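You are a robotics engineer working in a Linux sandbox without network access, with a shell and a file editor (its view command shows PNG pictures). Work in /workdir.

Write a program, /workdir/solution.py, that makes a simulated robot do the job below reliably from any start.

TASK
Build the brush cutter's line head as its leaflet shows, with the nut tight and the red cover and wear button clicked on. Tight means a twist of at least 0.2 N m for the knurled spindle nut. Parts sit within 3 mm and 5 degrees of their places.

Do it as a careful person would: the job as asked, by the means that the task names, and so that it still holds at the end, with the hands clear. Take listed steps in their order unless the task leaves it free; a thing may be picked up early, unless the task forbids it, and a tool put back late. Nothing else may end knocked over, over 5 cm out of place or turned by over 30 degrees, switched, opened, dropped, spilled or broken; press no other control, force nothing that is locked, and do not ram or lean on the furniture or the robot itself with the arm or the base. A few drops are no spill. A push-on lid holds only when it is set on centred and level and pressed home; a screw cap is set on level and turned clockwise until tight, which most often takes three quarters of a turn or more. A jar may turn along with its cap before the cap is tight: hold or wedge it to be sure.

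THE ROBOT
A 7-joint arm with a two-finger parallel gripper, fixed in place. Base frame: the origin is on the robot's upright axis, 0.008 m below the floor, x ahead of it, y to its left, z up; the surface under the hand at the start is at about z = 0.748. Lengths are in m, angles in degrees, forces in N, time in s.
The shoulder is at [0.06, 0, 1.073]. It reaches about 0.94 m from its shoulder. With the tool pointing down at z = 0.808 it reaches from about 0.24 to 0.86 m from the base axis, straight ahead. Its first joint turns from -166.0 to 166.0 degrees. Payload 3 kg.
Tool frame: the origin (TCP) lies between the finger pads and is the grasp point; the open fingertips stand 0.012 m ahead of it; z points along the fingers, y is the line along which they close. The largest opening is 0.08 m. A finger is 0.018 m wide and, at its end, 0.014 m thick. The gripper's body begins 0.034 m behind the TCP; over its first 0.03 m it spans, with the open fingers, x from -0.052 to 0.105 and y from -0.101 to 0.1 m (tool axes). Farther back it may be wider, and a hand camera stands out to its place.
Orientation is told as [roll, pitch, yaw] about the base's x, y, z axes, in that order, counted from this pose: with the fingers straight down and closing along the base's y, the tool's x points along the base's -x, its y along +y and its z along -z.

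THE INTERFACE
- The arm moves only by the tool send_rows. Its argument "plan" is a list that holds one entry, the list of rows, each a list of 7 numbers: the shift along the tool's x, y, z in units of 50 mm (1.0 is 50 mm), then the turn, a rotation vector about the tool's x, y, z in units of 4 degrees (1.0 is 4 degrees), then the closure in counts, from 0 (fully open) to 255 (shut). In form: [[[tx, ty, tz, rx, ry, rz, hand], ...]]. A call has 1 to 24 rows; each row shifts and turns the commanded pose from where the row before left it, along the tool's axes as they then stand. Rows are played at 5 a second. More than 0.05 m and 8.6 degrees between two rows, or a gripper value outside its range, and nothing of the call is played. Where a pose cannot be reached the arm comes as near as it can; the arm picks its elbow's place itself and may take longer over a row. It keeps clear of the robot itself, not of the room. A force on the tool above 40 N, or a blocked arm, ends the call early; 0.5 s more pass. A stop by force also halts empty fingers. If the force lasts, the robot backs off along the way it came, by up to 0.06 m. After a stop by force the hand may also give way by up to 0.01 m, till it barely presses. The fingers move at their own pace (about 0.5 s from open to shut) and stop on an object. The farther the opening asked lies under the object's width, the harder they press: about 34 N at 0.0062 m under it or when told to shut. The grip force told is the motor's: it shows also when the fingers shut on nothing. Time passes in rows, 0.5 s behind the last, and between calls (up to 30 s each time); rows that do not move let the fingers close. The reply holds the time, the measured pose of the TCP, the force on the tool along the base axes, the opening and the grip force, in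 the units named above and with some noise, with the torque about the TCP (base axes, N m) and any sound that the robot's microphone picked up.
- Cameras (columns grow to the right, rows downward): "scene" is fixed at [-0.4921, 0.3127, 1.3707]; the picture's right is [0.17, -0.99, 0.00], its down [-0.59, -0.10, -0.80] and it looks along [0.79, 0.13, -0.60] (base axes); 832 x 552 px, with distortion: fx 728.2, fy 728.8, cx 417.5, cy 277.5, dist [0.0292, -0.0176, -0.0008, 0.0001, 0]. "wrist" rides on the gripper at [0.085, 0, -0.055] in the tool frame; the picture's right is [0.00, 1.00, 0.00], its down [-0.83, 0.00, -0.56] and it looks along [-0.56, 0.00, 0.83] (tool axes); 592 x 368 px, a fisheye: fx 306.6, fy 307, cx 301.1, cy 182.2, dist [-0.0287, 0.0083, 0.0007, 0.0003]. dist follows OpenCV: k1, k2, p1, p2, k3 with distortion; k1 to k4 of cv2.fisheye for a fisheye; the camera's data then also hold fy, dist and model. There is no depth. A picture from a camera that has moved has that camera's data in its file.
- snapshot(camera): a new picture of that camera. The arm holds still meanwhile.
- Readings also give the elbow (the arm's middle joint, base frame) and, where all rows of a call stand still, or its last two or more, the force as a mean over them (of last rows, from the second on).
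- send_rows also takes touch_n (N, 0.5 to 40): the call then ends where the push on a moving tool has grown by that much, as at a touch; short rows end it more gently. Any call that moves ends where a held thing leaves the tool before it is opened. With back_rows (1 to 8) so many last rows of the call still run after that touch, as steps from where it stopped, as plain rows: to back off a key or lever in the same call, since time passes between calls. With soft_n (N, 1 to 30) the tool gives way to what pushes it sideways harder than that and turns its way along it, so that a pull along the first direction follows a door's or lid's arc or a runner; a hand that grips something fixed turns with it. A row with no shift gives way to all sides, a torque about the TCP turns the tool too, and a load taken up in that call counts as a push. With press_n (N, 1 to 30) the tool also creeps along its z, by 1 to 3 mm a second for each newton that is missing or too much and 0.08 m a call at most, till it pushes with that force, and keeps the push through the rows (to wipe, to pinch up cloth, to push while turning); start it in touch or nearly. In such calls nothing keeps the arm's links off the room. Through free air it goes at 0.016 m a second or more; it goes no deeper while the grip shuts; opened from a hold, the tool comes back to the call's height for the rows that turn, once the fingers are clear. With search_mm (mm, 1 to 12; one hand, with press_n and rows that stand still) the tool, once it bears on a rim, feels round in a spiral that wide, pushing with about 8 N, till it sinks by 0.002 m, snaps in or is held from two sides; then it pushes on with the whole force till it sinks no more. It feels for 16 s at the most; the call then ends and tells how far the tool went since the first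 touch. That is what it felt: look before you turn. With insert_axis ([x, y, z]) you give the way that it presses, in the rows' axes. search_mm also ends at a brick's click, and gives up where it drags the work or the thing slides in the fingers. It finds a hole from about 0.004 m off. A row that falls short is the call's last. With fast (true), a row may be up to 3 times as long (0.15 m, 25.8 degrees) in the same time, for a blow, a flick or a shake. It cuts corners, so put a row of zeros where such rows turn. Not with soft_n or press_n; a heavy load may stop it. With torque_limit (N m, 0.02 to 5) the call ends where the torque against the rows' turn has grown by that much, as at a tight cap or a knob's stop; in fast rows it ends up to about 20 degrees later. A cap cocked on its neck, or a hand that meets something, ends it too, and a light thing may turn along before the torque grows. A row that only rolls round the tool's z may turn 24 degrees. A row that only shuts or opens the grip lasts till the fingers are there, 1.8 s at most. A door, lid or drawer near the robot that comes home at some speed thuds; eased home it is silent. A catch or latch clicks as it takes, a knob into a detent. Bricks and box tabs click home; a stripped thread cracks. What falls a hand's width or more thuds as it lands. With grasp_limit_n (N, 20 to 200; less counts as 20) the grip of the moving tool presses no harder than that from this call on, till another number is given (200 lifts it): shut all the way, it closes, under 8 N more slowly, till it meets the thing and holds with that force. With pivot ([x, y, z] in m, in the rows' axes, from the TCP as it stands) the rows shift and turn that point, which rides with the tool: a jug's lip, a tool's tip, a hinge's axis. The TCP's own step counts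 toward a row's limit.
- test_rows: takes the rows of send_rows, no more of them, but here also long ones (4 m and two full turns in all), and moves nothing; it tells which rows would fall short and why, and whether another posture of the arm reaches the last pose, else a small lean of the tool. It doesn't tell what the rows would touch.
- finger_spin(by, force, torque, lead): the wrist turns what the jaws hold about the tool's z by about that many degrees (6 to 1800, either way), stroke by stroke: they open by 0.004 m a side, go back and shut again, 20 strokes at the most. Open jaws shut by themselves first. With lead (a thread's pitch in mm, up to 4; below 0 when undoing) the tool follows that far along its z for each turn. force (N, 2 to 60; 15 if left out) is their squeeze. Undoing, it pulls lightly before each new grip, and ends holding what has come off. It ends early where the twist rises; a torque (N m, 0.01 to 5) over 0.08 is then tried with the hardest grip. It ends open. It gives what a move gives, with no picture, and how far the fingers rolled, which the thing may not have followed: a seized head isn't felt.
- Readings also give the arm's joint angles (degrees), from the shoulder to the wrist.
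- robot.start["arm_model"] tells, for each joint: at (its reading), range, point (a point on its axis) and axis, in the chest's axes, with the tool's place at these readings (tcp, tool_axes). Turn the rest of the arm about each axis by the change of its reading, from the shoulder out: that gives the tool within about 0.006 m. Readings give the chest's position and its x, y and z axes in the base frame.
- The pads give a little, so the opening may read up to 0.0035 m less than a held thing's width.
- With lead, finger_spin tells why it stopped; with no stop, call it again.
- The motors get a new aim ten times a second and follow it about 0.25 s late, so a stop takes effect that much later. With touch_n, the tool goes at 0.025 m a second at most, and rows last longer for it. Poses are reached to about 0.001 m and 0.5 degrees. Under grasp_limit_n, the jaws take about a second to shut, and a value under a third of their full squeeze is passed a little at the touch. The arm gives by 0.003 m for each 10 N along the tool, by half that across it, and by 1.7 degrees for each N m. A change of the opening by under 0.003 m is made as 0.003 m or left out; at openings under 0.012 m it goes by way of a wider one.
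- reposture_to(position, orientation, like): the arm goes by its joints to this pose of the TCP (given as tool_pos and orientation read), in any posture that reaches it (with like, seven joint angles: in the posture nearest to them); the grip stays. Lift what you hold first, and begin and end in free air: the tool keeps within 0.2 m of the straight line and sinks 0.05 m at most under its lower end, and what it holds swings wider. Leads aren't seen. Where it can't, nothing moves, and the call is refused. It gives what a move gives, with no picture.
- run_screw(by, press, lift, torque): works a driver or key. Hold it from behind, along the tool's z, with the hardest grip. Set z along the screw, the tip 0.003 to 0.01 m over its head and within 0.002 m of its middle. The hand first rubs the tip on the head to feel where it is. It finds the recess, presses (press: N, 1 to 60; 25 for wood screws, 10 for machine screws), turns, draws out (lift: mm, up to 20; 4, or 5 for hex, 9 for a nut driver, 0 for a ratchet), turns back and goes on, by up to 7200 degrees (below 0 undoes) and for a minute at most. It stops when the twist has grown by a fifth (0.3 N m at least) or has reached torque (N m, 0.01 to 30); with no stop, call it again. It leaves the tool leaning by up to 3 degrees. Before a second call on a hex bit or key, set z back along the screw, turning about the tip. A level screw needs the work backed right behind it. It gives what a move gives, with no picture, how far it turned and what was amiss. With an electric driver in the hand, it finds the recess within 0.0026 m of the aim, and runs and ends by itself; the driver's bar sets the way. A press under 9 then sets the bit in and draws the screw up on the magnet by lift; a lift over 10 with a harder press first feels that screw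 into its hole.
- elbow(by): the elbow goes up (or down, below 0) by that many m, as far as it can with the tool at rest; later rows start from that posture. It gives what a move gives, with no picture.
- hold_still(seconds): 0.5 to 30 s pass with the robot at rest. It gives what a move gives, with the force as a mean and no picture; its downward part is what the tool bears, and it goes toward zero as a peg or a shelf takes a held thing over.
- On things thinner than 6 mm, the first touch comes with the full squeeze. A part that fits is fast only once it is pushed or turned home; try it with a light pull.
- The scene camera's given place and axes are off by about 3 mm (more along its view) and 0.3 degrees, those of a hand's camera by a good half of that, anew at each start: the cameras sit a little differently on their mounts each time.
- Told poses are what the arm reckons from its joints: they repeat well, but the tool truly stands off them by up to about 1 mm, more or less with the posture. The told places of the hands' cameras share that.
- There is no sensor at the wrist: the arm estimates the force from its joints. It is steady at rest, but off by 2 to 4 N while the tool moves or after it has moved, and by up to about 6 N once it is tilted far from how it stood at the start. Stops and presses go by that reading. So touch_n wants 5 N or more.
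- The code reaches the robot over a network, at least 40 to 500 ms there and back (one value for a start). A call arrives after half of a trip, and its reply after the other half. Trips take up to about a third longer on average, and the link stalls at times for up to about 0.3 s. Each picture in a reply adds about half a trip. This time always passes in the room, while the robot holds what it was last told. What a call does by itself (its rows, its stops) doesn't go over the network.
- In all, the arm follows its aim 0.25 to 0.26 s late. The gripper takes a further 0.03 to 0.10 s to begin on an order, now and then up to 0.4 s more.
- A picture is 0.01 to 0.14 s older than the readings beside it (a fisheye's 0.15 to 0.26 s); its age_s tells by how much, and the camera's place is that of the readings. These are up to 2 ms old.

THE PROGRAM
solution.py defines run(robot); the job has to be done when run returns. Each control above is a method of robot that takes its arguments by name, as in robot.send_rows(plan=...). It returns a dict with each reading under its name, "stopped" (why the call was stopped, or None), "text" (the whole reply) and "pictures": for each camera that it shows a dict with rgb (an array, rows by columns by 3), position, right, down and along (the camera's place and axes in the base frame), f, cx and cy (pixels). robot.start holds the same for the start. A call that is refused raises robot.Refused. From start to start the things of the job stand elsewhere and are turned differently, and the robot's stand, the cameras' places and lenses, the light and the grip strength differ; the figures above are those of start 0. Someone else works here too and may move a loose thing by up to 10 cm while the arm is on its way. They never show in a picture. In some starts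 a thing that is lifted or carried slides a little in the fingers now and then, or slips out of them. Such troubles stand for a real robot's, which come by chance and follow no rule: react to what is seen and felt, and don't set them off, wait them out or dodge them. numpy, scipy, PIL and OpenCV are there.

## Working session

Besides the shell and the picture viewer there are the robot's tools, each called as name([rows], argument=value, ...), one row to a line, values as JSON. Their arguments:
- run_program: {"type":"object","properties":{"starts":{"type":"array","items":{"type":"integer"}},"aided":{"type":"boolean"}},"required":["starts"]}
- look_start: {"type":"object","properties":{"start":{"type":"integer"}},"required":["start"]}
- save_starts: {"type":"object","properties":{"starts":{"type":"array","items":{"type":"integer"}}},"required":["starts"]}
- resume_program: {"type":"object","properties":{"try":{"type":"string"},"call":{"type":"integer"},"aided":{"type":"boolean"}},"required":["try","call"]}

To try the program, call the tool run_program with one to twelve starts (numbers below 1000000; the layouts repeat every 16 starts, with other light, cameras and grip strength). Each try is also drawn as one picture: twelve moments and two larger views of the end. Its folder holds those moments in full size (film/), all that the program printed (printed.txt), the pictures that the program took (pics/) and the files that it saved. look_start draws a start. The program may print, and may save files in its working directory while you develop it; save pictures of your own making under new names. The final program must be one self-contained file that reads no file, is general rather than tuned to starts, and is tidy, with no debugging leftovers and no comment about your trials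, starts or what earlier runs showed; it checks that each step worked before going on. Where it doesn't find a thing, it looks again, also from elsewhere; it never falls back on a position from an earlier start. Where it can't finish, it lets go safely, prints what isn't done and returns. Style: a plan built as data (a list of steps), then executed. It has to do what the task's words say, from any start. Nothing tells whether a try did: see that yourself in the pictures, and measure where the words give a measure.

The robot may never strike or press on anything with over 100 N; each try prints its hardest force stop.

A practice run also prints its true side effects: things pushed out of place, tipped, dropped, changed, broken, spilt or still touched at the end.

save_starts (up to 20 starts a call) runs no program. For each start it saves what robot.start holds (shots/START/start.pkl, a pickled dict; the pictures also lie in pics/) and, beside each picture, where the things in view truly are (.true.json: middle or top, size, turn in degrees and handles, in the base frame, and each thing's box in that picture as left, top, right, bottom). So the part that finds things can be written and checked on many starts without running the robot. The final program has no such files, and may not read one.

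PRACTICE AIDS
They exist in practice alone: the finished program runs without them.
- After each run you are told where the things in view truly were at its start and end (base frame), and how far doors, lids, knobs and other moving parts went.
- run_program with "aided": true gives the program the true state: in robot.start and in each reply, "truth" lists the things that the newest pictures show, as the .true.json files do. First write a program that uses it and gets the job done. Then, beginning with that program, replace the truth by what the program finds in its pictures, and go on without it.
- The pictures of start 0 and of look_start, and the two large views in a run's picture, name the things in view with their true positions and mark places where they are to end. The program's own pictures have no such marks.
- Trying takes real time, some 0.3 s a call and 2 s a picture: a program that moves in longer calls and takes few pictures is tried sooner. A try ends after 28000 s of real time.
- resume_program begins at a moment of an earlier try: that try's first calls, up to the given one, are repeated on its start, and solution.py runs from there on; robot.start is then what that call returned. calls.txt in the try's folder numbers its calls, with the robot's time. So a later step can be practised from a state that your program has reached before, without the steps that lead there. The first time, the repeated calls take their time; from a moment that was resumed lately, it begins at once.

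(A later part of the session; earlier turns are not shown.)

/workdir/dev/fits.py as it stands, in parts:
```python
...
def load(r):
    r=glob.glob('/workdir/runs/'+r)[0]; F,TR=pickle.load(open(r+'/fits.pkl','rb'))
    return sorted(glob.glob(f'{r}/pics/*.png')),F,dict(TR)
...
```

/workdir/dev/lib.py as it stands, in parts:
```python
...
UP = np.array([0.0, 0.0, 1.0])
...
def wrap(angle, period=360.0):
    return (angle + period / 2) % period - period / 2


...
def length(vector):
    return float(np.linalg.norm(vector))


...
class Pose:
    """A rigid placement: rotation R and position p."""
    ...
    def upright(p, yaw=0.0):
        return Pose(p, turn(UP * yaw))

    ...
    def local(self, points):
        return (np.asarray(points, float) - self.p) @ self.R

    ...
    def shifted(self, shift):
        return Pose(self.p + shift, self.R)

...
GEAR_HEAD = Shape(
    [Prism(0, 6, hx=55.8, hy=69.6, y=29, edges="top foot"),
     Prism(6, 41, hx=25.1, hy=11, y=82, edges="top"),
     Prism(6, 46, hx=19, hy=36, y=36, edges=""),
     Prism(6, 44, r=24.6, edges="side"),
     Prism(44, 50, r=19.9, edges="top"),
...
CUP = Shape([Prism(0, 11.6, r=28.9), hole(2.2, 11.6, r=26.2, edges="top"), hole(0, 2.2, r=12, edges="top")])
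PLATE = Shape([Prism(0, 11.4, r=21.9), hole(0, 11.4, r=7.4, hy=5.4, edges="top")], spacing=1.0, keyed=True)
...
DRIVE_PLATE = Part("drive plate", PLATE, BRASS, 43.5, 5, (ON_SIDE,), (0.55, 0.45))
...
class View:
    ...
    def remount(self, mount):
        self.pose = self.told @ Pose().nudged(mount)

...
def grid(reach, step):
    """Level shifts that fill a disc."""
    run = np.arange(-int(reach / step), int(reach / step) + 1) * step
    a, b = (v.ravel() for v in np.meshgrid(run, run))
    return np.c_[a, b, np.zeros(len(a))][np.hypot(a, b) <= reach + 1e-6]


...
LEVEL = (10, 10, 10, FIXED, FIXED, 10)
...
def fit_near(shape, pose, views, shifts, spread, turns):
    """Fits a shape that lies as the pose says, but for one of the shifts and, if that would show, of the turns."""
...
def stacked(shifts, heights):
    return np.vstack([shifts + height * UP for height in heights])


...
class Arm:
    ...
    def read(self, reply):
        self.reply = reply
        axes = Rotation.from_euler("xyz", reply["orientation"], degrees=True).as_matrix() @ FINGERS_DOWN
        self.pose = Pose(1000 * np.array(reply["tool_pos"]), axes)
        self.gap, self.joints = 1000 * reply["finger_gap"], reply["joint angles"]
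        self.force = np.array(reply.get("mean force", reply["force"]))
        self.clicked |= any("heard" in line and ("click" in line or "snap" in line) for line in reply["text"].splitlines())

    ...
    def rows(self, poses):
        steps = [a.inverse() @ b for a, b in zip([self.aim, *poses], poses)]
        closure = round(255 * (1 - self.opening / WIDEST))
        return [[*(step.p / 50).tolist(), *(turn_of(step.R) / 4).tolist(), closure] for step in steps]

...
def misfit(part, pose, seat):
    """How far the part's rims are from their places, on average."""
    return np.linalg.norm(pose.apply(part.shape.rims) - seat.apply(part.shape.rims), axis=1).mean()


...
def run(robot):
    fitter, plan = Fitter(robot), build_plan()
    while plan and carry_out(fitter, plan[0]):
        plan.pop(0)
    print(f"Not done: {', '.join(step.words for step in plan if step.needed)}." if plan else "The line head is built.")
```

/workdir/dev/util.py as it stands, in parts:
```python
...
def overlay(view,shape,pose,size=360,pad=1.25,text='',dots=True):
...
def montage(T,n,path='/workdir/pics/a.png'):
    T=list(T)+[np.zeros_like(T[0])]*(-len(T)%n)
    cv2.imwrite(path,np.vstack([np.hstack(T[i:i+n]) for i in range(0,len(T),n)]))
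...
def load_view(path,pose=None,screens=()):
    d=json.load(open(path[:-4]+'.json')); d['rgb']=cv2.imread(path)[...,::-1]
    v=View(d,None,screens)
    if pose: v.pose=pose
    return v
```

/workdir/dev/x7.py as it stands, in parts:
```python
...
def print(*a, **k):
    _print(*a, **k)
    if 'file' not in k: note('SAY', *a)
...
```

View /workdir/pics/a.png

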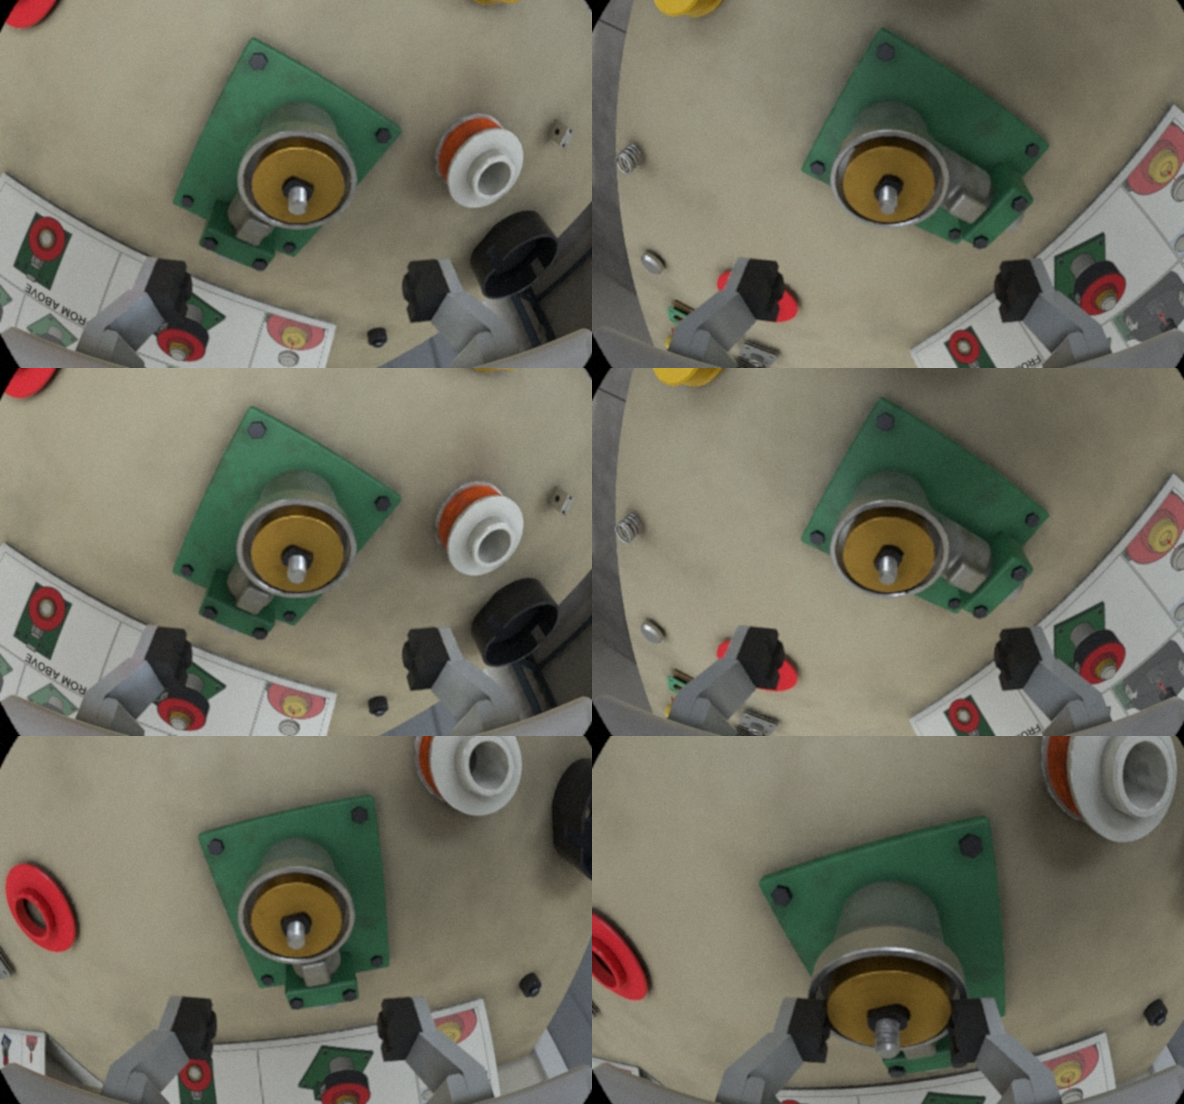

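```bash
cd /workdir && cat src/20_vision.py | sed -n 1,200p; grep -h "INSPECT drive plate" runs/06[789]*/log.txt runs/073*/log.txt | cut -c1-150; grep -h "^head" runs/073_start217932/log.txt
```

```text
# ---------------------------------------------------------------- seeing

def sample(image, uv):
    """Bilinear values of an image at pixel positions of any array shape."""
    grid = uv.reshape(-1, uv.shape[-2], 2).astype(np.float32)
    values = cv2.remap(image, grid, None, cv2.INTER_LINEAR, borderMode=cv2.BORDER_REPLICATE)
    return values.reshape(uv.shape[:-1] + image.shape[2:])


def unscreened(points, eye, screens):
    """Which of the points none of the (shape, pose) pairs hides from the eye."""
    free = np.ones(len(points), bool)
    for screen, place in screens:
        free &= ~screen.hides(place.local(points), place.local(eye))
    return free


class View:
    """One picture with its camera. `screens` are (shape, pose) pairs that may hide what is sought."""

    def __init__(self, picture, mount=None, screens=()):
        self.picture, self.screens = picture, list(screens)
        self.rgb = np.ascontiguousarray(picture["rgb"], np.uint8)
        axes = np.array([picture["right"], picture["down"], picture["along"]], float).T
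        self.told = Pose(1000 * np.array(picture["position"]), Rotation.from_matrix(axes).as_matrix())
        self.remount(np.zeros(6) if mount is None else mount)
        r, g, b = cv2.split(np.log(cv2.GaussianBlur(self.rgb.astype(np.float32), (0, 0), 0.7) + 25))
        self.tone = cv2.merge([(r + g + b) / 3, 1.2 * (r - b), 1.2 * (g - (r + b) / 2)])
        self.fields = {}

    def remount(self, mount):
        self.pose = self.told @ Pose().nudged(mount)

    def project(self, points, pose=None):
        q = (pose or self.pose).local(points)
        lens, k = self.picture, self.picture["dist"]
        x, y, z = q[..., 0], q[..., 1], q[..., 2]
        if lens["model"] == "fisheye":
            r = np.hypot(x, y) + 1e-9
            angle = np.arctan2(r, z)
            scale = angle * np.polyval([k[3], k[2], k[1], k[0], 1], angle * angle) / r
            u, v = x * scale, y * scale
        else:
            x, y = np.clip(x / np.maximum(z, 1), -1, 1), np.clip(y / np.maximum(z, 1), -1, 1)
            r2 = x * x + y * y
            scale = np.polyval([k[4], k[1], k[0], 1], r2)
            u = x * scale + 2 * k[2] * x * y + k[3] * (r2 + 2 * x * x)
            v = y * scale + 2 * k[3] * x * y + k[2] * (r2 + 2 * y * y)
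        return np.stack([lens["cx"] + lens["f"] * u, lens["cy"] + lens["fy"] * v], axis=-1)

    def onto_level(self, uv, z):
        """Where the ray through a pixel meets the level z."""
        lens = self.picture
        matrix = np.array([[lens["f"], 0, lens["cx"]], [0, lens["fy"], lens["cy"]], [0, 0, 1]])
        undistort = cv2.fisheye.undistortPoints if lens["model"] == "fisheye" else cv2.undistortPoints
        flat = undistort(np.array([[uv]], float), matrix, np.array(lens["dist"], float))
        ray = self.pose.R @ np.append(flat.ravel(), 1)
        return self.pose.p + ray * (z - self.pose.p[2]) / min(ray[2], -1e-3)

    def shows(self, uv, margin=4):
        rows, columns = self.rgb.shape[:2]
        u, v = uv[..., 0], uv[..., 1]
        inside = (u > margin) & (v > margin) & (u < columns - 1 - margin) & (v < rows - 1 - margin)
        if self.picture["model"] == "fisheye":
            inside &= np.hypot(u - self.picture["cx"], v - self.picture["cy"]) < 0.51 * columns
        return inside

    def sees(self, points):
        return self.shows(self.project(points), 10) & unscreened(points, self.pose.p, self.screens)

    def busyness(self):
        """From 0 on the plain bench top to 1 on sharp detail."""
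        energy = sum((cv2.Sobel(self.tone, cv2.CV_32F, dx, 1 - dx, ksize=5, scale=1 / 128) ** 2).sum(axis=2) for dx in (0, 1))
        return energy / (energy + 12 * np.median(energy) + 2e-4)

    def colour_of(self, middle, radius):
        """Colour of a thing against the bench top round it."""
        a = np.radians(np.arange(0, 360, 6))
        around = sample(self.tone, self.project(middle + (radius + 25) * np.c_[np.cos(a), np.sin(a), 0 * a]))
        lighter = around[around[:, 0] >= np.percentile(around[:, 0], 30)]
        return np.median(sample(self.tone, self.project(middle + grid(0.8 * radius, radius / 8))), axis=0) - np.median(lighter, axis=0)

    def field(self, blur):
        """Edge direction at each pixel as a doubled-angle vector whose length is near 1 on a clear edge."""
        if blur not in self.fields:
            tone = cv2.GaussianBlur(self.tone, (0, 0), blur)
            gx, gy = (cv2.Sobel(tone, cv2.CV_32F, dx, 1 - dx, scale=0.125) for dx in (1, 0))
            xx, yy, xy = (gx * gx).sum(axis=2), (gy * gy).sum(axis=2), (gx * gy).sum(axis=2)
            energy = xx + yy
            level = 0.5 * energy + cv2.GaussianBlur(energy, (0, 0), 2.5 + blur) + 6 * np.median(energy) + 1e-4
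            self.fields[blur] = cv2.merge([(xx - yy) / level, 2 * xy / level])
        return self.fields[blur]

    def edges(self, shape, pose):
        """The edges in sight: points in the shape's frame, their pixels and their normals in the picture."""
        points, tangents = (shape.when_tipped if pose.tipped else shape).edges_from(pose.local(self.pose.p))
        world = pose.apply(points)
        uv = self.project(world)
        along = self.project(pose.apply(points + 0.1 * tangents)) - uv
        size = np.linalg.norm(along, axis=1)
        keep = self.shows(uv) & (size > 0.03 * self.picture["f"] / length(pose.p - self.pose.p))
        keep[keep] = unscreened(world[keep], self.pose.p, self.screens)
        along = along[keep] / size[keep, None]
        return points[keep], uv[keep], np.c_[-along[:, 1], along[:, 0]]

    def agreement(self, uv, normals, blur):
        """How well the picture's edges run as the normals say, per point, from -1 to 1."""
        doubled = np.c_[normals[:, 0] ** 2 - normals[:, 1] ** 2, 2 * normals[:, 0] * normals[:, 1]]
        return (sample(self.field(blur), uv) * doubled.astype(np.float32)).sum(axis=-1)

    def nearest_edges(self, uv, normals, reach):
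        """Distance in pixels, along each normal, to the likeliest edge, and a weight for it."""
        steps = np.arange(-reach - 1.0, reach + 1.01, 0.5)
        line = uv[:, None] + steps[None, :, None] * normals[:, None]
        aside = normals[:, None, ::-1] * (1, -1)
        profile = sum(sample(self.tone, line + k * aside) for k in (-1, 0, 1)) / 3
        slope = np.linalg.norm(profile[:, 2:] - profile[:, :-2], axis=2)
        left, mid, right = slope[:, :-2], slope[:, 1:-1], slope[:, 2:]
        steps = steps[2:-2]
        merit = np.sqrt(mid) * ((mid >= left) & (mid > right)) * np.exp(-(steps / reach) ** 2)
        at = (np.arange(len(uv)), merit.argmax(axis=1))
        between = 0.25 * (right[at] - left[at]) / np.maximum(2 * mid[at] - left[at] - right[at], 1e-6)
        weight = (merit[at] > 0) * mid[at] ** 2 / (mid[at] ** 2 + 0.04 ** 2)
        return steps[at[1]] + np.clip(between, -0.25, 0.25), weight


def match(shape, pose, views, blur=0.6):
    """Mean agreement of the shape's edges with the pictures: about 0 for chance, over 0.4 for a good fit."""
    found = [view.agreement(uv, normals, blur) for view in views
             for _, uv, normals in [view.edges(shape, pose)] if len(uv)]
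    return float(sum(map(np.sum, found)) / max(sum(map(len, found)), 40))


def weakest_match(shape, pose, view):
    """The match in the direction in which it is poorest; a mere straight line gets about 0."""
    _, uv, normals = view.edges(shape, pose)
    agreement = view.agreement(uv, normals, 0.6) if len(uv) else 0
    return float(np.linalg.eigvals(np.linalg.solve(normals.T @ normals + np.eye(2), normals.T * agreement @ normals)).real.min())


def sweep(shape, poses, views, shifts, blur):
    """The best of all given poses under all given shifts, with its mean agreement."""
    best = (-1.0, poses[0])
    for pose in poses:
        total, count = np.zeros(len(shifts)), 0
        for view in views:
            points, uv, normals = view.edges(shape, pose)
            if len(uv):
                thin = slice(None, None, 1 + len(uv) // 200)
                world = pose.apply(points[thin])
                rates = np.stack([view.project(world + axis) - uv[thin] for axis in np.eye(3)])
                total += view.agreement(uv[thin] + np.tensordot(shifts, rates, 1), normals[thin], blur).sum(axis=1)
                count += len(world)
        if count and total.max() / count > best[0]:
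            best = (total.max() / count, pose.shifted(shifts[total.argmax()]))
    return best


def grid(reach, step):
    """Level shifts that fill a disc."""
    run = np.arange(-int(reach / step), int(reach / step) + 1) * step
    a, b = (v.ravel() for v in np.meshgrid(run, run))
    return np.c_[a, b, np.zeros(len(a))][np.hypot(a, b) <= reach + 1e-6]


def edge_equations(shape, pose, view, reach):
    """Weighted linear equations for a nudge of the pose (first six columns) and of the camera (last six)."""
    points, uv, normals = view.edges(shape, pose)
    if not len(uv):
        return np.zeros((0, 12)), np.zeros(0), np.zeros(0)
    offsets, weights = view.nearest_edges(uv, normals, reach)
    moved = [view.project(pose.nudged(step).apply(points)) for step in 0.01 * np.eye(6)]
    moved += [view.project(pose.apply(points), view.pose @ Pose().nudged(step)) for step in 0.01 * np.eye(6)]
    return ((np.array(moved) - uv) * normals).sum(axis=2).T / 0.01, offsets, weights


def robust_solve(rates, offsets, weights, reach, spread, drift):
    """Least squares that discounts outliers; each unknown, with its drift so far, is held to its spread."""
    answer, prior = np.zeros(rates.shape[1]), 1 / np.asarray(spread, float) ** 2
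    for scale in (reach, reach / 2, reach / 3, reach / 3):
        trust = weights / (1 + ((offsets - rates @ answer) / scale) ** 2) ** 2
        answer = np.linalg.solve((rates.T * trust) @ rates + np.diag(prior), (rates.T * trust) @ offsets - prior * drift)
    return answer


def refine(shape, pose, views, spread, axes=np.eye(3), reaches=(4, 3, 2, 2)):
    """Fits the pose to the pictures. `spread` tells how free it is along and about the given axes."""
    basis, drift = np.kron(np.eye(2), axes), np.zeros(6)
    for reach in reaches:
        rates, offsets, weights = (np.concatenate(c) for c in zip(*(edge_equations(shape, pose, v, reach) for v in views)))
        step = robust_solve(rates[:, :6] @ basis, offsets, weights, reach, spread, drift)
        pose, drift = pose.nudged(basis @ step), drift + step
    return pose


INSPECT drive plate 0.85 [ 0.12 -0.72  1.31] -0.8 true (array([ 0.1, -0.4,  0.8]), 0)
INSPECT drive plate 0.86 [ 0.02 -0.11  0.81] -0.9 true (array([-1.6,  0.4,  0.8]), 0)
INSPECT drive plate 0.90 [0.17 0.34 0.76] 2.3 true (array([ 1.6, -0.3,  0.2]), 0)
INSPECT drive plate 0.90 [-0.38 -0.31  0.49] 0.1 true (array([-0.3, -0.3,  0.8]), 0)
INSPECT drive plate 0.88 [-0.51 -0.59  0.86] -2.0 true (array([-0.6, -1.7,  0.5]), 0)
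INSPECT drive plate 0.89 [-0.19 -0.3   0.77] -0.5 true (array([-0.1, -0.2,  1. ]), 0)
INSPECT drive plate 0.87 [-0.01 -0.4   0.91] 0.4 true (array([-0.4, -0.6,  0. ]), 0)
INSPECT drive plate 0.91 [-0.34 -0.06  1.01] -0.1 true (array([-0.7,  0.1, -0.1]), 0)
INSPECT drive plate 0.95 [0.11 0.01 0.87] -1.9 true (array([0.4, 0.4, 0.3]), 0)
INSPECT drive plate 0.92 [-0.28 -0.29  0.9 ] -0.5 true (array([-0.3, -0. , -0. ]), 0)
INSPECT drive plate 0.91 [ 0.35 -0.38  0.7 ] -0.3 true (array([ 0.6, -0.1,  0.5]), 0)
INSPECT drive plate 0.92 [ 0.36 -0.13  1.13] -0.6 true (array([ 0.4, -0.5,  0.8]), 0)
INSPECT drive plate 0.92 [-0.02 -0.27  0.51] -0.1 true (array([-0.3, -0.6,  0. ]), 0)
INSPECT drive plate 0.90 [ 0.28 -0.03  0.06] -2.0 true (array([-0. , -0. ,  0.1]), 0)
INSPECT drive plate 0.89 [ 0.06 -0.77  0.41] -2.1 true (array([ 0.2, -0.6,  0.3]), 0)
INSPECT drive plate 0.91 [-0.22 -0.66  0.81] 1.0 true (array([-0.6, -0.8,  0.1]), 0)
INSPECT drive plate 0.92 [-0.36 -0.31  0.45] -0.3 true (array([0.4, 0.1, 1.2]), 0)
INSPECT drive plate 0.89 [ 0.14 -0.26  0.77] -3.4 true (array([ 0.2, -0.5,  0.6]), 0)
INSPECT drive plate 0.89 [-0.44  0.03  0.37] 0.2 true (array([-0.6,  0.4,  0.6]), 0)
INSPECT drive plate 0.94 [-0.45 -0.25  0.14] 1.1 true (array([-0.9,  0.6,  0.6]), 0)
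INSPECT drive plate 0.87 [-0.43 -0.08  0.73] 1.0 true (array([-0.7, -0.5,  1.1]), 0)
INSPECT drive plate 0.86 [-0.47 -0.38  0.23] -0.3 true (array([-0.5, -0.3,  0.9]), 0)
INSPECT drive plate 0.85 [-0.07 -0.75  0.48] -0.3 true (array([-0.2, -0.5,  0.4]), 0)
INSPECT drive plate 0.92 [-0.23 -0.33  0.67] 1.4 true (array([-0.5, -0.3,  0.4]), 0)
INSPECT drive plate 0.85 [ 0.06 -0.4   0.87] 4.7 true (array([ 0.6, -0.2,  1. ]), 0)
INSPECT drive plate 0.94 [0.41 0.14 0.83] -1.5 true (array([-0.1, -0.8,  0.5]), 0)
INSPECT drive plate 0.90 [ 0.1  -0.76  0.29] 0.3 true (array([-0.1, -0.4,  0.2]), 0)
INSPECT drive plate 0.92 [-0.04 -0.21  0.46] 2.4 true (array([-0.3, -0.3, -0.1]), 0)
INSPECT drive plate 0.92 [ 0.11 -0.09  0.64] -1.6 true (array([0.5, 0.5, 0.8]), 0)
INSPECT drive plate 0.85 [-0.12 -0.53  1.29] 0.4 true (array([ 0.2, -0.2,  0.9]), 0)
INSPECT drive plate 0.87 [ 0.1  -0.36  0.54] -1.0 true (array([-0.2, -0.2,  0.4]), 0)
INSPECT drive plate 0.90 [-0.3  -0.45  1.06] 2.3 true (array([-0.5, -0.6,  0.9]), 0)
INSPECT drive plate 0.89 [-0.29 -0.28  0.43] -1.9 true (array([-0.8, -0.1,  0.2]), 0)
INSPECT drive plate 0.91 [-0.4  -0.2   0.26] 0.7 true (array([-0.4, -0.7,  1.1]), 0)
INSPECT drive plate 0.92 [-0.11 -0.3   0.7 ] -0.9 true (array([ 0. , -0.6,  0.2]), 0)
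INSPECT drive plate 0.84 [-0.16 -0.39  1.09] -0.9 true (array([-0.4, -0.4,  0.7]), 0)
INSPECT drive plate 0.83 [-0.34 -0.6   1.11] -4.9 true (array([ 0.4, -0.1,  1.8]), 0)
INSPECT drive plate 0.84 [-0.23 -0.52  0.83] -1.5 true (array([-0.6, -0.1,  0.6]), 0)
INSPECT drive plate 0.89 [-0.4  -0.31  0.67] -0.0 true (array([-0.9,  0.5,  0.6]), 0)
INSPECT drive plate 0.90 [-0.08  0.05  0.16] 0.5 true (array([ 0.2, -0.8, -0.1]), 0)
head [613.47 312.62 740.7 ] -47.1 [ 0.69  0.4  -1.45 -0.09  0.03  0.11]
```

```bash
cd /workdir && ls runs/069_start5068 runs/072_start217932; cat dev/mkres.py; cat dev/spy.py; cat dev/sum.py
```

```text
runs/069_start5068:
calls.txt
film
film.png
fits.pkl
log.txt
pics
printed.txt
solution.py

runs/072_start217932:
calls.txt
film
film.png
pics
printed.txt
solution.py
# python3 mkres.py RUN NFITTED 'code'  -> dev/xr.py: resume with the state of that run
import sys,re
from util import *
run,n,code=sys.argv[1],int(sys.argv[2]),sys.argv[3]
F,_=pickle.load(open(f'/workdir/runs/{run}/fits.pkl','rb'))
h=[x for x in F if x['shape']=='GEAR_HEAD'][-1]; l=[x for x in F if x['shape']=='LEAFLET'][-1]
line=next(x for x in open(f'/workdir/runs/{run}/log.txt') if x.startswith('head'))
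mount=[float(x) for x in re.findall(r'\[(.*?)\]',line)[1].split()]
model=open('x12.py').readline()
open('xr.py','w').write(model+f'''
def _run(robot):
    robot.start=dict(robot.start,arm_model=MODEL); f=Fitter(robot); b=f.bench; a=f.arm; a.opening=a.gap
    b.head=Pose({h['p'].tolist()},{h['R'].tolist()}); b.leaflet=Pose({l['p'].tolist()},{l['R'].tolist()}); f.mount=np.array({mount})
    note('head')
    for x in LEAFLET_ORDER[:{n}]: b.fitted[x.part]=f.seat_of(x)
    def fit(i): return carry_out(f,Step('fit',Fitter.fit,(LEAFLET_ORDER[i],),tries=3))
'''+''.join('    '+x+'\n' for x in code.split('\n')))

import pickle, time, traceback
np.set_printoptions(precision=2, suppress=True, linewidth=170)
LOG = open('log.txt', 'w'); FITS = []; TRUTH = []
def note(*a): print(*a, file=LOG, flush=True)
class Spy:
    def __init__(s, r): s.r = r; s.start = r.start; s.Refused = r.Refused; s.n = 0; s.k = 0
    def __getattr__(s, name):
        def call(**kw):
            l = getattr(s.r, name)(**kw); s.n += 1
            o = {k: (len(v[0]) if k == 'plan' else v) for k, v in kw.items()}
            if 'tool_pos' in l:
                extra = [x for x in l['text'].split('\n') if x.split(':')[0] not in ('clock','tool_pos','orientation','force','mean force','ft_torque','finger_gap','gripper_force','joint angles','elbow','chest position','chest axes',"joints allow a turn about the tool's z of")]
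                extra = [x.replace("the force on the tool changed by as much as was asked; the commanded pose now lies on the row's line, as far along as the tool got", 'touch') for x in extra]
                extra = [x.split(' (the readings')[0] for x in extra if not x.startswith('stops so far')]
                note('#%d %.0fs' % (s.n, l['clock']), name if name != 'send_rows' else '', ' '.join('%s=%s' % x for x in o.items()), (np.array(l['tool_pos']) * 1000).round(1).tolist(), l['orientation'], 'F', l['force'], 'Tz', l['ft_torque'][2], 'g %.1f %.0f' % (l['finger_gap'] * 1000, l['gripper_force']), 'J', [round(x) for x in l['joint angles']], *extra)
            elif name == 'snapshot':
                s.k += 1
                for p in l['pictures'].values(): p['k'] = s.k
                note('#%d pic %d' % (s.n, s.k)); s.truth = l.get('truth'); TRUTH.append((s.k, s.truth))
            else: note('#%d' % s.n, name, l['text'])
            return l
        return call
def shape_name(shape): return next((k for k, v in globals().items() if v is shape), None)
_match = match
def match(shape, pose, views, blur=0.6):
    m = _match(shape, pose, views, blur)
    import sys
    who = sys._getframe(1).f_code.co_name
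    FITS.append(dict(shape=shape_name(shape), p=pose.p, R=pose.R, score=m, who=who, views=[(v.picture.get('k', 0), v.pose.p, v.pose.R) for v in views]))
    return m
def dump():
    pickle.dump((FITS, TRUTH), open('fits.pkl', 'wb'))
# one-line summaries of runs
import glob,re,sys
for r in sorted(glob.glob('/workdir/runs/'+sys.argv[1]+'*'),key=lambda r:int(r.split('start')[1])):
    out=[];n=0;prev=''
    for l in open(r+'/log.txt'):
        w=l.split()
        if l.startswith('TAKE'):
            if n>1: out.append('p%d'%n)
            n=0; m=re.search(r'tilt (\d+) lean (-?\d+)',l); out.append(l[5:].split(' [')[0].split()[-1][:3]+('/t'+m[1] if m[1]!='0' else '')+('/l'+m[2] if m[2]!='0' else ''))
        if l.startswith('  over'): n+=1
        if l.startswith('INSPECT'):
            if n>1: out.append('p%d'%n)
            n=0
        if l.startswith('  slip'):
            z=float(re.findall(r'-?\d+\.?\d*',l)[4])
            if abs(z)>1.2: out.append('slid%.1f'%z)
        if l.startswith('  twist'): out.append('T'+w[1])
        if l.startswith('DROP'): out.append('DROP'+re.sub(' +',' ',l[l.index('['):].strip()))
        if l.startswith('  UNKNOWN'): out.append('U:'+l[10:].split(' [')[0].split()[-1][:3]+re.sub(' +',' ',l[l.index('['):].strip()))
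        if l.startswith('SEARCH'): out.append('S')
        if l.startswith('SAY Try') or l.startswith('SAY Put'): out.append('!'+l.split(': ')[1][:22].strip()+'!')
        if 'passed its limit' in l: out.append('FORCE'+w[0])
        if l.startswith('Traceback'): out.append('CRASH')
    print(r.split('start')[1]+':',*out)
```

```bash
cd /workdir/dev && cat > t60.py <<'E'
from util import *
import re
for r in sorted(sum((glob.glob('/workdir/runs/%s*'%b) for b in sys.argv[1:]),[])):
    F,T=pickle.load(open(r+'/fits.pkl','rb'))
    hy=float(re.search(r'\] (-?[\d.]+) \[',next(x for x in open(r+'/log.txt') if x.startswith('head')))[1])
    def seq(name):
        o=[]
        for k,t in T:
            for x in t or []:
                if x['name']==name and x['centre'][2]>0.775:
                    v=round(wrap([v for kk,v in x.items() if kk in('yaw','turn','turned')][0]-hy,180))
                    if not o or o[-1]!=v: o.append(v)
        return o[-5:]
    print(r[-12:],'plate',seq('drive plate'),'housing',seq('spool housing'))
E
python3 t60.py 067 068 069 073
```

```text
_start110118 plate [-1] housing [2, 1, 2]
7_start16953 plate [-2, -1, -2] housing [0, 1, 0]
_start194126 plate [1] housing [1, 2, 1]
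_start230459 plate [1] housing [0, 4, 3]
_start264648 plate [1, -1, -2, -1] housing [-1, -2]
_start296269 plate [0] housing [2, 0]
_start393040 plate [-2, 0] housing [-2, 0, -2]
_start431180 plate [-1] housing [-1]
_start573365 plate [0, -1] housing [0, -1]
_start605015 plate [0] housing [-2]
_start769898 plate [1, -1, 0, -1] housing [0]
_start912799 plate [-2, -1, 0] housing [0, 2]
_start136058 plate [0] housing [0, 1, 0]
_start141867 plate [-1, 0, -1] housing [0]
_start148710 plate [1, 0] housing [1, 0]
_start170546 plate [0] housing [0]
_start411553 plate [1, 0] housing [0]
_start469641 plate [-2] housing [0]
_start650648 plate [1] housing [1]
_start651143 plate [2, 1] housing [-1]
8_start78629 plate [0] housing [0]
_start802131 plate [1, 0] housing [1]
_start806112 plate [0] housing [0]
_start839060 plate [-1, 0] housing [1]
_start177106 plate [5, 4] housing [0, 1]
_start177764 plate [-1, 0] housing [1]
_start211751 plate [-1, 0] housing [0]
_start222831 plate [-1, 2, 1] housing [0, 1, 0]
_start229137 plate [0] housing [1]
_start332086 plate [0] housing [2, 1]
69_start5068 plate [-1, 0] housing [0]
9_start78629 plate [0] housing [1, 0]
_start814368 plate [-2, -1, -2] housing [-2, -1]
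69_start8782 plate [1] housing [1, 2, 1]
_start916941 plate [0] housing [1]
_start917987 plate [1, 0] housing [2]
_start209647 plate [-1, 1, 0] housing [0]
_start217932 plate [1, 0] housing [0]
_start405025 plate [-1, 1, 0] housing [1, 0]
_start921881 plate [0, 1] housing [0, 3]
```

```bash
cd /workdir/dev && cat > t61.py <<'E'
from util import *
head=Pose.upright((613.47,312.62,740.7),-47.1); mount=np.array([0.69,0.4,-1.45,-0.09,0.03,0.11])
seat=head.shifted(53*UP); cup=head.shifted(50*UP)
T=[]
for pair in ((113,115),(121,123)):
    V=[load_view(f'/workdir/runs/072_start217932/pics/{k}_wrist.png',None,[(GEAR_HEAD,head),(CUP,cup)]) for k in pair]
    for v in V: v.remount(mount)
    shifts=stacked(grid(3,.5),np.arange(-2,30))
    s,p=fit_near(PLATE,seat,V,shifts,LEVEL,range(-12,13,2))
    print(s,seat.local(p.p),wrap(p.yaw-seat.yaw),misfit(DRIVE_PLATE,p,seat))
    T+=[overlay(v,PLATE,p,400,1.6,dots=False) for v in V]
    for v in V: v.screens=[(GEAR_HEAD,head),(PLATE,p)]
    s,p=fit_near(CUP,cup,V,shifts,LEVEL,range(-12,13,2)); print(' cup',s,cup.local(p.p))
for k in (127,131):
    v=load_view(f'/workdir/runs/072_start217932/pics/{k}_wrist.png'); v.remount(mount); T.append(overlay(v,PLATE,seat,400,1.6,dots=False))
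montage(T,3)
E
python3 t61.py; grep -n "rims" ../src/10_shapes.py
```

```text
0.8342317342758179 [-0.42 -0.57  1.12] 5.771104174184217 2.5362976024005195
 cup 0.6967779397964478 [-0.13 -0.07 -0.19]
0.8224867582321167 [-0.48 -0.5   0.79] 7.419811084822925 2.984511046341884
 cup 0.6778045296669006 [-0.16 -0.02 -0.6 ]
62:        rims = [p.outline(z, spacing) for p in prisms for z, word in ((p.z0, "foot"), (p.z1, "top")) if word in p.edges]
63:        points, tangents = (np.vstack(column) for column in zip(*rims))
66:        self.rims = np.vstack([p.outline(z, spacing)[0] for p in prisms if not p.cut for z in (p.z0, p.z1)])
67:        self.bounds = np.array([self.rims.min(axis=0), self.rims.max(axis=0)])
69:        self.radius = float(np.linalg.norm(self.rims[:, :2], axis=1).max())
75:        return float(pose.apply(self.rims)[:, 2].min())
```

View /workdir/pics/a.png

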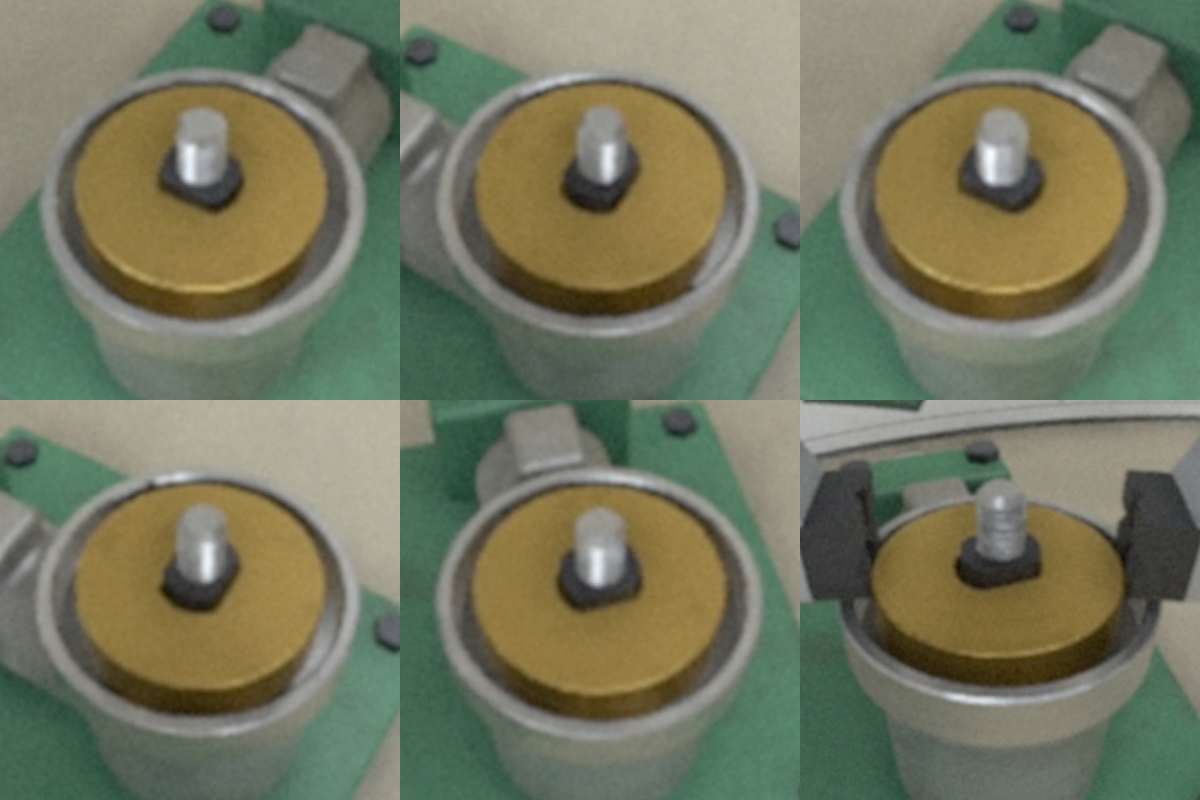

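resume_program(try="072_start217932", call=93, aided=true)

```text
start 217932: the program ran to its end; ended at 188 s after 0 calls; force stops 0; side effects: none; picture: runs/077_start217932/film.png
truly, at the start (base frame, m): grass cup middle [0.642, 0.193, 0.747], turned -175.0 degrees; drive plate middle [0.622, 0.463, 0.747], turned 57.0 degrees; spool housing middle [0.43, 0.491, 0.759], turned -35.0 degrees; line eyelet middle [0.401, 0.356, 0.751], turned 152.0 degrees; line eyelet middle [0.292, 0.382, 0.751], turned -53.0 degrees; bump spring middle [0.559, 0.085, 0.752], turned -128.0 degrees; wound line spool middle [0.49, 0.36, 0.76], turned -67.0 degrees; bump knob middle [0.469, 0.227, 0.755], turned 125.0 degrees; knurled spindle nut middle [0.591, 0.603, 0.752], turned 23.0 degrees; spool cover middle [0.762, 0.112, 0.751], turned 112.0 degrees; wear button middle [0.685, -0.014, 0.749], turned 122.0 degrees
truly, at the end (base frame, m): grass cup middle [0.613, 0.313, 0.797], turned 167.0 degrees; drive plate middle [0.613, 0.313, 0.8], turned -43.0 degrees; spool housing middle [0.43, 0.491, 0.759], turned -35.0 degrees; line eyelet middle [0.401, 0.356, 0.751], turned 152.0 degrees; line eyelet middle [0.292, 0.382, 0.751], turned -53.0 degrees; bump spring middle [0.559, 0.085, 0.752], turned -128.0 degrees; wound line spool middle [0.49, 0.36, 0.76], turned -67.0 degrees; bump knob middle [0.469, 0.227, 0.755], turned 125.0 degrees; knurled spindle nut middle [0.591, 0.603, 0.752], turned 23.0 degrees; spool cover middle [0.762, 0.112, 0.751], turned 112.0 degrees; wear button middle [0.685, -0.014, 0.749], turned 122.0 degrees; line head leaflet middle [0.85, 0.47, 0.874], turned -46.0 degrees; cylinder head middle [0.91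, 0.009, 0.755], turned -47.0 degrees; base gasket middle [0.804, -0.069, 0.757], turned -47.0 degrees
['taken']
```

```bash
cd /workdir/dev && cat > t62.py <<'E'
from util import *
import re,os
n=0;rows=[]
for r in sorted(glob.glob('/workdir/runs/0[4-7]*')):
    if not os.path.exists(r+'/log.txt'): continue
    L=open(r+'/log.txt').read().split('\n')
    if not any('is built' in l or 'Not done' in l for l in L): continue
    n+=1
    for i,l in enumerate(L):
        if l.startswith('DROP'):
            name=l[5:l.index('[')].strip(); at=np.array(l[l.index('[')+1:l.index(']')].split(),float)
            key=name.split()[-1]; end=None
            for m in L[i+1:i+60]:
                if m.startswith('TAKE'): break
                if m.startswith('  UNKNOWN') and m[:m.index('[')].split()[-1]==key: end=np.array(m[m.index('[')+1:m.index(']')].split(),float); tilt=m.split('tilt')[1].split()[0]; break
            rows.append((key,at[2],'%s %s at %s -> %s'%(r.split('/')[-1],key,at,'?' if end is None else '%d mm tilt %s'%(length((end-at)[:2]),tilt))))
print(n,'runs',len(rows),'drops')
for k,z,t in sorted(rows): print(t)
E
python3 t62.py
```

```text
76 runs 0 drops
```

```bash
cd /workdir && grep -l "slipped out" runs/0[4-7]*/log.txt | wc -l; f=$(grep -l "spring: it slipped" runs/0[0-7]*/log.txt); echo $f; for x in $f; do echo == $x; grep -B4 -A14 "spring: it slipped" $x | cut -c1-260 | grep -v -E "^#[0-9]+ pic"; done | head -90
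```

```text
21
runs/019_start12/log.txt runs/019_start9/log.txt runs/021_start3/log.txt runs/030_start104/log.txt runs/068_start411553/log.txt
== runs/019_start12/log.txt
  bias 57 0.45 [-0.4   0.34  0.49 -0.    0.05  0.  ] true [ 0.4 -0.9 -0.4] 0
#279 465s  plan=5 [558.9, 86.2, 796.0] [0.0, 0.1, 9.9] F [1.9, 1.6, -0.6] Tz -0.23 g 21.6 37
#280 467s  plan=7 [576.3, 197.0, 796.0] [0.0, 0.2, 27.7] F [1.2, -0.1, -0.4] Tz -0.09 g 0.0 29 stopped in row 6: the held thing left the tool; the commanded pose is now the measured one
SAY Trying to fit the bump spring: it slipped out of the fingers.
DROP bump spring [  60. -106.   44.]
#281 468s  plan=1 [576.2, 197.0, 795.9] [0.1, 0.2, 27.6] F [1.4, -0.1, -0.6] Tz -0.11 g 5.9 0
#282 470s  plan=4 [575.9, 196.8, 841.1] [0.1, 0.2, 27.6] F [1.8, -0.2, -2.1] Tz -0.19 g 5.9 0
SEARCH bump spring
#283 473s  plan=15 [533.1, 246.6, 904.0] [0.0, 0.0, -48.9] F [0.8, -1.0, 0.1] Tz 0.02 g 5.9 0
#285 479s  plan=22 [577.4, 131.2, 903.6] [0.2, 0.1, 90.8] F [1.2, 1.5, -0.9] Tz -0.2 g 5.9 0
#287 482s  plan=13 [514.9, 173.4, 904.3] [0.1, -0.1, 20.6] F [2.8, -1.3, -1.2] Tz 0.0 g 5.9 0
#289 test_rows every row is in reach
TAKE bump spring [ 131. -158.    0.] tilt 0 lean 0 twist -2 w 22 cost 0
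#290 491s  plan=8 [587.2, 110.7, 807.6] [0.1, 0.0, 10.0] F [1.8, 0.5, 0.1] Tz -0.13 g 38.1 0
== runs/019_start9/log.txt
  bias 55 0.46 [-0.28 -0.17  0.81  0.    0.2  -0.  ] true [ 1.3 -0.1 -0.3] 0
#267 505s  plan=5 [203.0, 464.6, 794.6] [-0.2, 0.0, 40.0] F [-0.7, -0.2, -1.4] Tz -0.01 g 22.0 34
#268 507s  plan=6 [207.7, 478.4, 794.4] [-0.4, 0.1, 59.0] F [-0.9, -1.1, -0.3] Tz -0.08 g 0.0 25 stopped in row 3: the held thing left the tool; the commanded pose is now the measured one
SAY Trying to fit the bump spring: it slipped out of the fingers.
DROP bump spring [ -81. -105.   44.]
#269 508s  plan=1 [207.5, 478.5, 794.4] [-0.4, 0.1, 59.0] F [-0.9, -1.5, -0.7] Tz -0.1 g 6.1 0
#270 510s  plan=4 [208.0, 477.6, 839.0] [-0.4, 0.1, 59.0] F [-1.1, -1.0, -1.3] Tz -0.07 g 6.1 0
SEARCH bump spring
#271 513s  plan=12 [140.8, 475.2, 902.4] [0.1, 0.0, 2.5] F [-1.1, 0.3, -1.2] Tz 0.1 g 6.1 0
#273 519s  plan=22 [260.1, 438.2, 901.9] [-0.1, -0.2, 142.9] F [-0.2, 0.9, -1.4] Tz 0.05 g 6.1 0
#275 523s  plan=13 [188.3, 414.9, 902.1] [0.1, 0.0, 73.0] F [0.0, 0.1, -0.2] Tz 0.12 g 6.1 0
  UNKNOWN bump spring [ -86. -114.   10.] tilt 0 pic 58
#277 532s  plan=11 [207.5, 472.1, 804.4] [0.1, 0.1, 33.2] F [-1.2, -0.7, -0.2] Tz 0.22 g 6.1 0
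#279 535s  plan=12 [202.4, 475.3, 804.9] [-0.2, 0.1, 97.9] F [-0.2, -0.7, -1.1] Tz 0.23 g 6.1 0
== runs/021_start3/log.txt
#302 508s  plan=1 [645.0, 325.8, 753.3] [-0.1, 0.2, -49.9] F [-1.3, 0.3, 0.5] Tz 0.1 g 21.6 42
  bias 61 0.43 [-0.45  1.1   0.16 -0.    0.06 -0.  ] true [-1.4  0.3 -0.7] 0
#304 510s  plan=5 [645.1, 326.2, 797.3] [-0.1, 0.2, -49.9] F [-0.4, -0.5, 0.7] Tz -0.02 g 0.0 32 stopped in row 5: the held thing left the tool; the commanded pose is now the measured one
SAY Trying to fit the bump spring: it slipped out of the fingers.
#305 511s  plan=1 [645.2, 326.2, 797.4] [-0.1, 0.2, -49.9] F [-0.2, -0.5, 0.7] Tz -0.03 g 6.0 0
#306 512s  plan=4 [645.2, 326.1, 841.8] [-0.2, 0.2, -49.9] F [-2.6, -0.1, -0.7] Tz -0.07 g 6.0 0
SEARCH bump spring
#307 514s  plan=6 [594.9, 369.9, 904.7] [-0.1, -0.1, -40.8] F [-2.1, -0.3, 0.8] Tz 0.09 g 6.0 0
#309 519s  plan=22 [655.4, 261.3, 905.0] [-0.1, 0.2, 99.1] F [-1.6, 0.5, 0.2] Tz -0.05 g 6.0 0
#311 523s  plan=13 [587.5, 293.3, 904.9] [0.1, -0.1, 29.3] F [-0.5, 0.6, 0.9] Tz 0.0 g 6.0 0
  UNKNOWN bump spring [123.  59.  11.] tilt 0 pic 64
#313 533s  plan=11 [652.5, 307.9, 807.0] [0.0, 0.3, -12.3] F [-1.7, 0.0, 1.1] Tz 0.06 g 6.0 0
#315 536s  plan=10 [652.3, 312.7, 808.2] [-0.2, 0.2, 37.8] F [-1.4, 0.9, 0.5] Tz 0.01 g 6.0 0
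== runs/030_start104/log.txt
  bias 73 0.49 [ 0.49 -0.01 -0.05 -0.    0.08 -0.  ] true [ 0.4  0.4 -0.4] 0
#325 620s  plan=5 [411.3, 599.0, 797.6] [-0.2, 0.1, -150.1] F [0.1, 0.1, -2.5] Tz 0.08 g 21.7 40
#326 622s  plan=7 [410.0, 575.4, 798.2] [-0.1, 0.1, 159.4] F [1.0, -1.3, 1.7] Tz 0.1 g 21.7 40
#327 623s  plan=18 [388.7, 564.4, 869.7] [-0.1, 0.1, 140.2] F [1.3, 0.8, 0.0] Tz 0.1 g 0.0 30 heard: thud stopped in row 6: the held thing left the tool; the commanded pose is now the measured one
SAY Trying to fit the bump spring: it slipped out of the fingers.
#328 625s  plan=1 [388.9, 564.2, 869.6] [-0.1, 0.1, 140.2] F [2.2, -0.3, -0.3] Tz 0.06 g 5.9 0
#329 626s  plan=4 [388.5, 564.2, 914.6] [-0.1, 0.1, 140.1] F [3.1, -1.9, -1.5] Tz 0.13 g 5.9 0
SEARCH bump spring
#330 632s  plan=24 [323.3, 576.2, 905.0] [-0.1, 0.1, -10.1] F [-1.9, -0.4, 1.8] Tz 0.13 g 5.9 0
#332 637s  plan=22 [430.6, 513.5, 905.3] [0.0, 0.0, 130.0] F [0.3, -1.1, -1.1] Tz 0.07 g 5.9 0
#334 641s  plan=13 [355.7, 507.2, 905.2] [0.1, 0.0, 59.7] F [-0.2, -0.9, -0.1] Tz 0.08 g 5.9 0
  UNKNOWN bump spring [ 20. 151.  11.] tilt 90 pic 76
#336 651s  plan=9 [338.8, 672.5, 808.2] [0.1, 0.0, 57.8] F [-1.4, -2.4, 0.0] Tz 0.12 g 5.9 0
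#338 654s  plan=10 [334.5, 673.5, 808.1] [-0.1, 0.2, 107.3] F [1.1, -1.3, -1.5] Tz 0.15 g 5.9 0
== runs/068_start411553/log.txt
  bias 65 0.46 [-0.7  -0.18  0.34  0.   -0.03  0.  ] true [-0.6  0.1 -0.8] 0
#315 534s  plan=5 [547.2, 21.8, 799.3] [-0.2, 0.2, 0.1] F [-1.2, 0.5, -1.7] Tz -0.07 g 22.1 38 J [4, 21, -1, 139, 1, 20, 2]
#316 536s  plan=5 [506.1, 116.8, 799.4] [-0.2, 0.2, 15.4] F [0.1, -1.3, 0.9] Tz 0.07 g 0.0 27 J [11, 18, 3, 144, -4, 18, 2] stopped in row 5: the held thing left the tool; the commanded pose is now the measured one
SAY Trying to fit the bump spring: it slipped out of the fingers.
#317 537s  plan=1 [506.2, 116.7, 799.4] [-0.2, 0.2, 15.4] F [0.5, -0.8, 1.2] Tz 0.03 g 6.0 0 J [11, 18, 3, 144, -4, 18, 2]
#318 538s  plan=4 [505.7, 116.5, 844.6] [-0.2, 0.2, 15.4] F [1.0, 0.3, -1.3] Tz 0.04 g 6.0 0 J [10, 11, 4, 145, -2, 24, 1]
SEARCH bump spring
#319 542s  plan=14 [467.8, 170.5, 907.1] [-0.2, 0.1, -55.3] F [0.5, 0.5, 0.4] Tz 0.1 g 6.0 0 J [14, -1, 8, 148, 0, 33, 78]
#321 547s  plan=22 [500.2, 50.7, 906.6] [0.1, 0.2, 84.8] F [-1.4, 3.2, -0.6] Tz 0.1 g 6.0 0 J [8, -1, -2, 148, 0, 33, -78]
#323 551s  plan=13 [441.7, 99.7, 906.8] [0.2, -0.3, 14.8] F [0.9, 0.2, -0.5] Tz 0.07 g 6.0 0 J [9, -9, 6, 157, 2, 31, -2]
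#325 564s  plan=12 [529.4, 50.8, 809.2] [0.0, 0.2, -33.3] F [-1.4, 0.0, 2.9] Tz 0.11 g 6.0 0 J [3, 18, 3, 142, -2, 20, 41]
#327 568s  plan=14 [529.1, 58.5, 809.6] [-0.1, 0.2, 46.4] F [1.1, 0.2, 0.3] Tz 0.0 g 6.0 0 J [-12, 19, 17, 142, -15, 21, -28]
EXAMINE bump spring 70 [ 170. -148.   10.] 0.54 tilt 0
```

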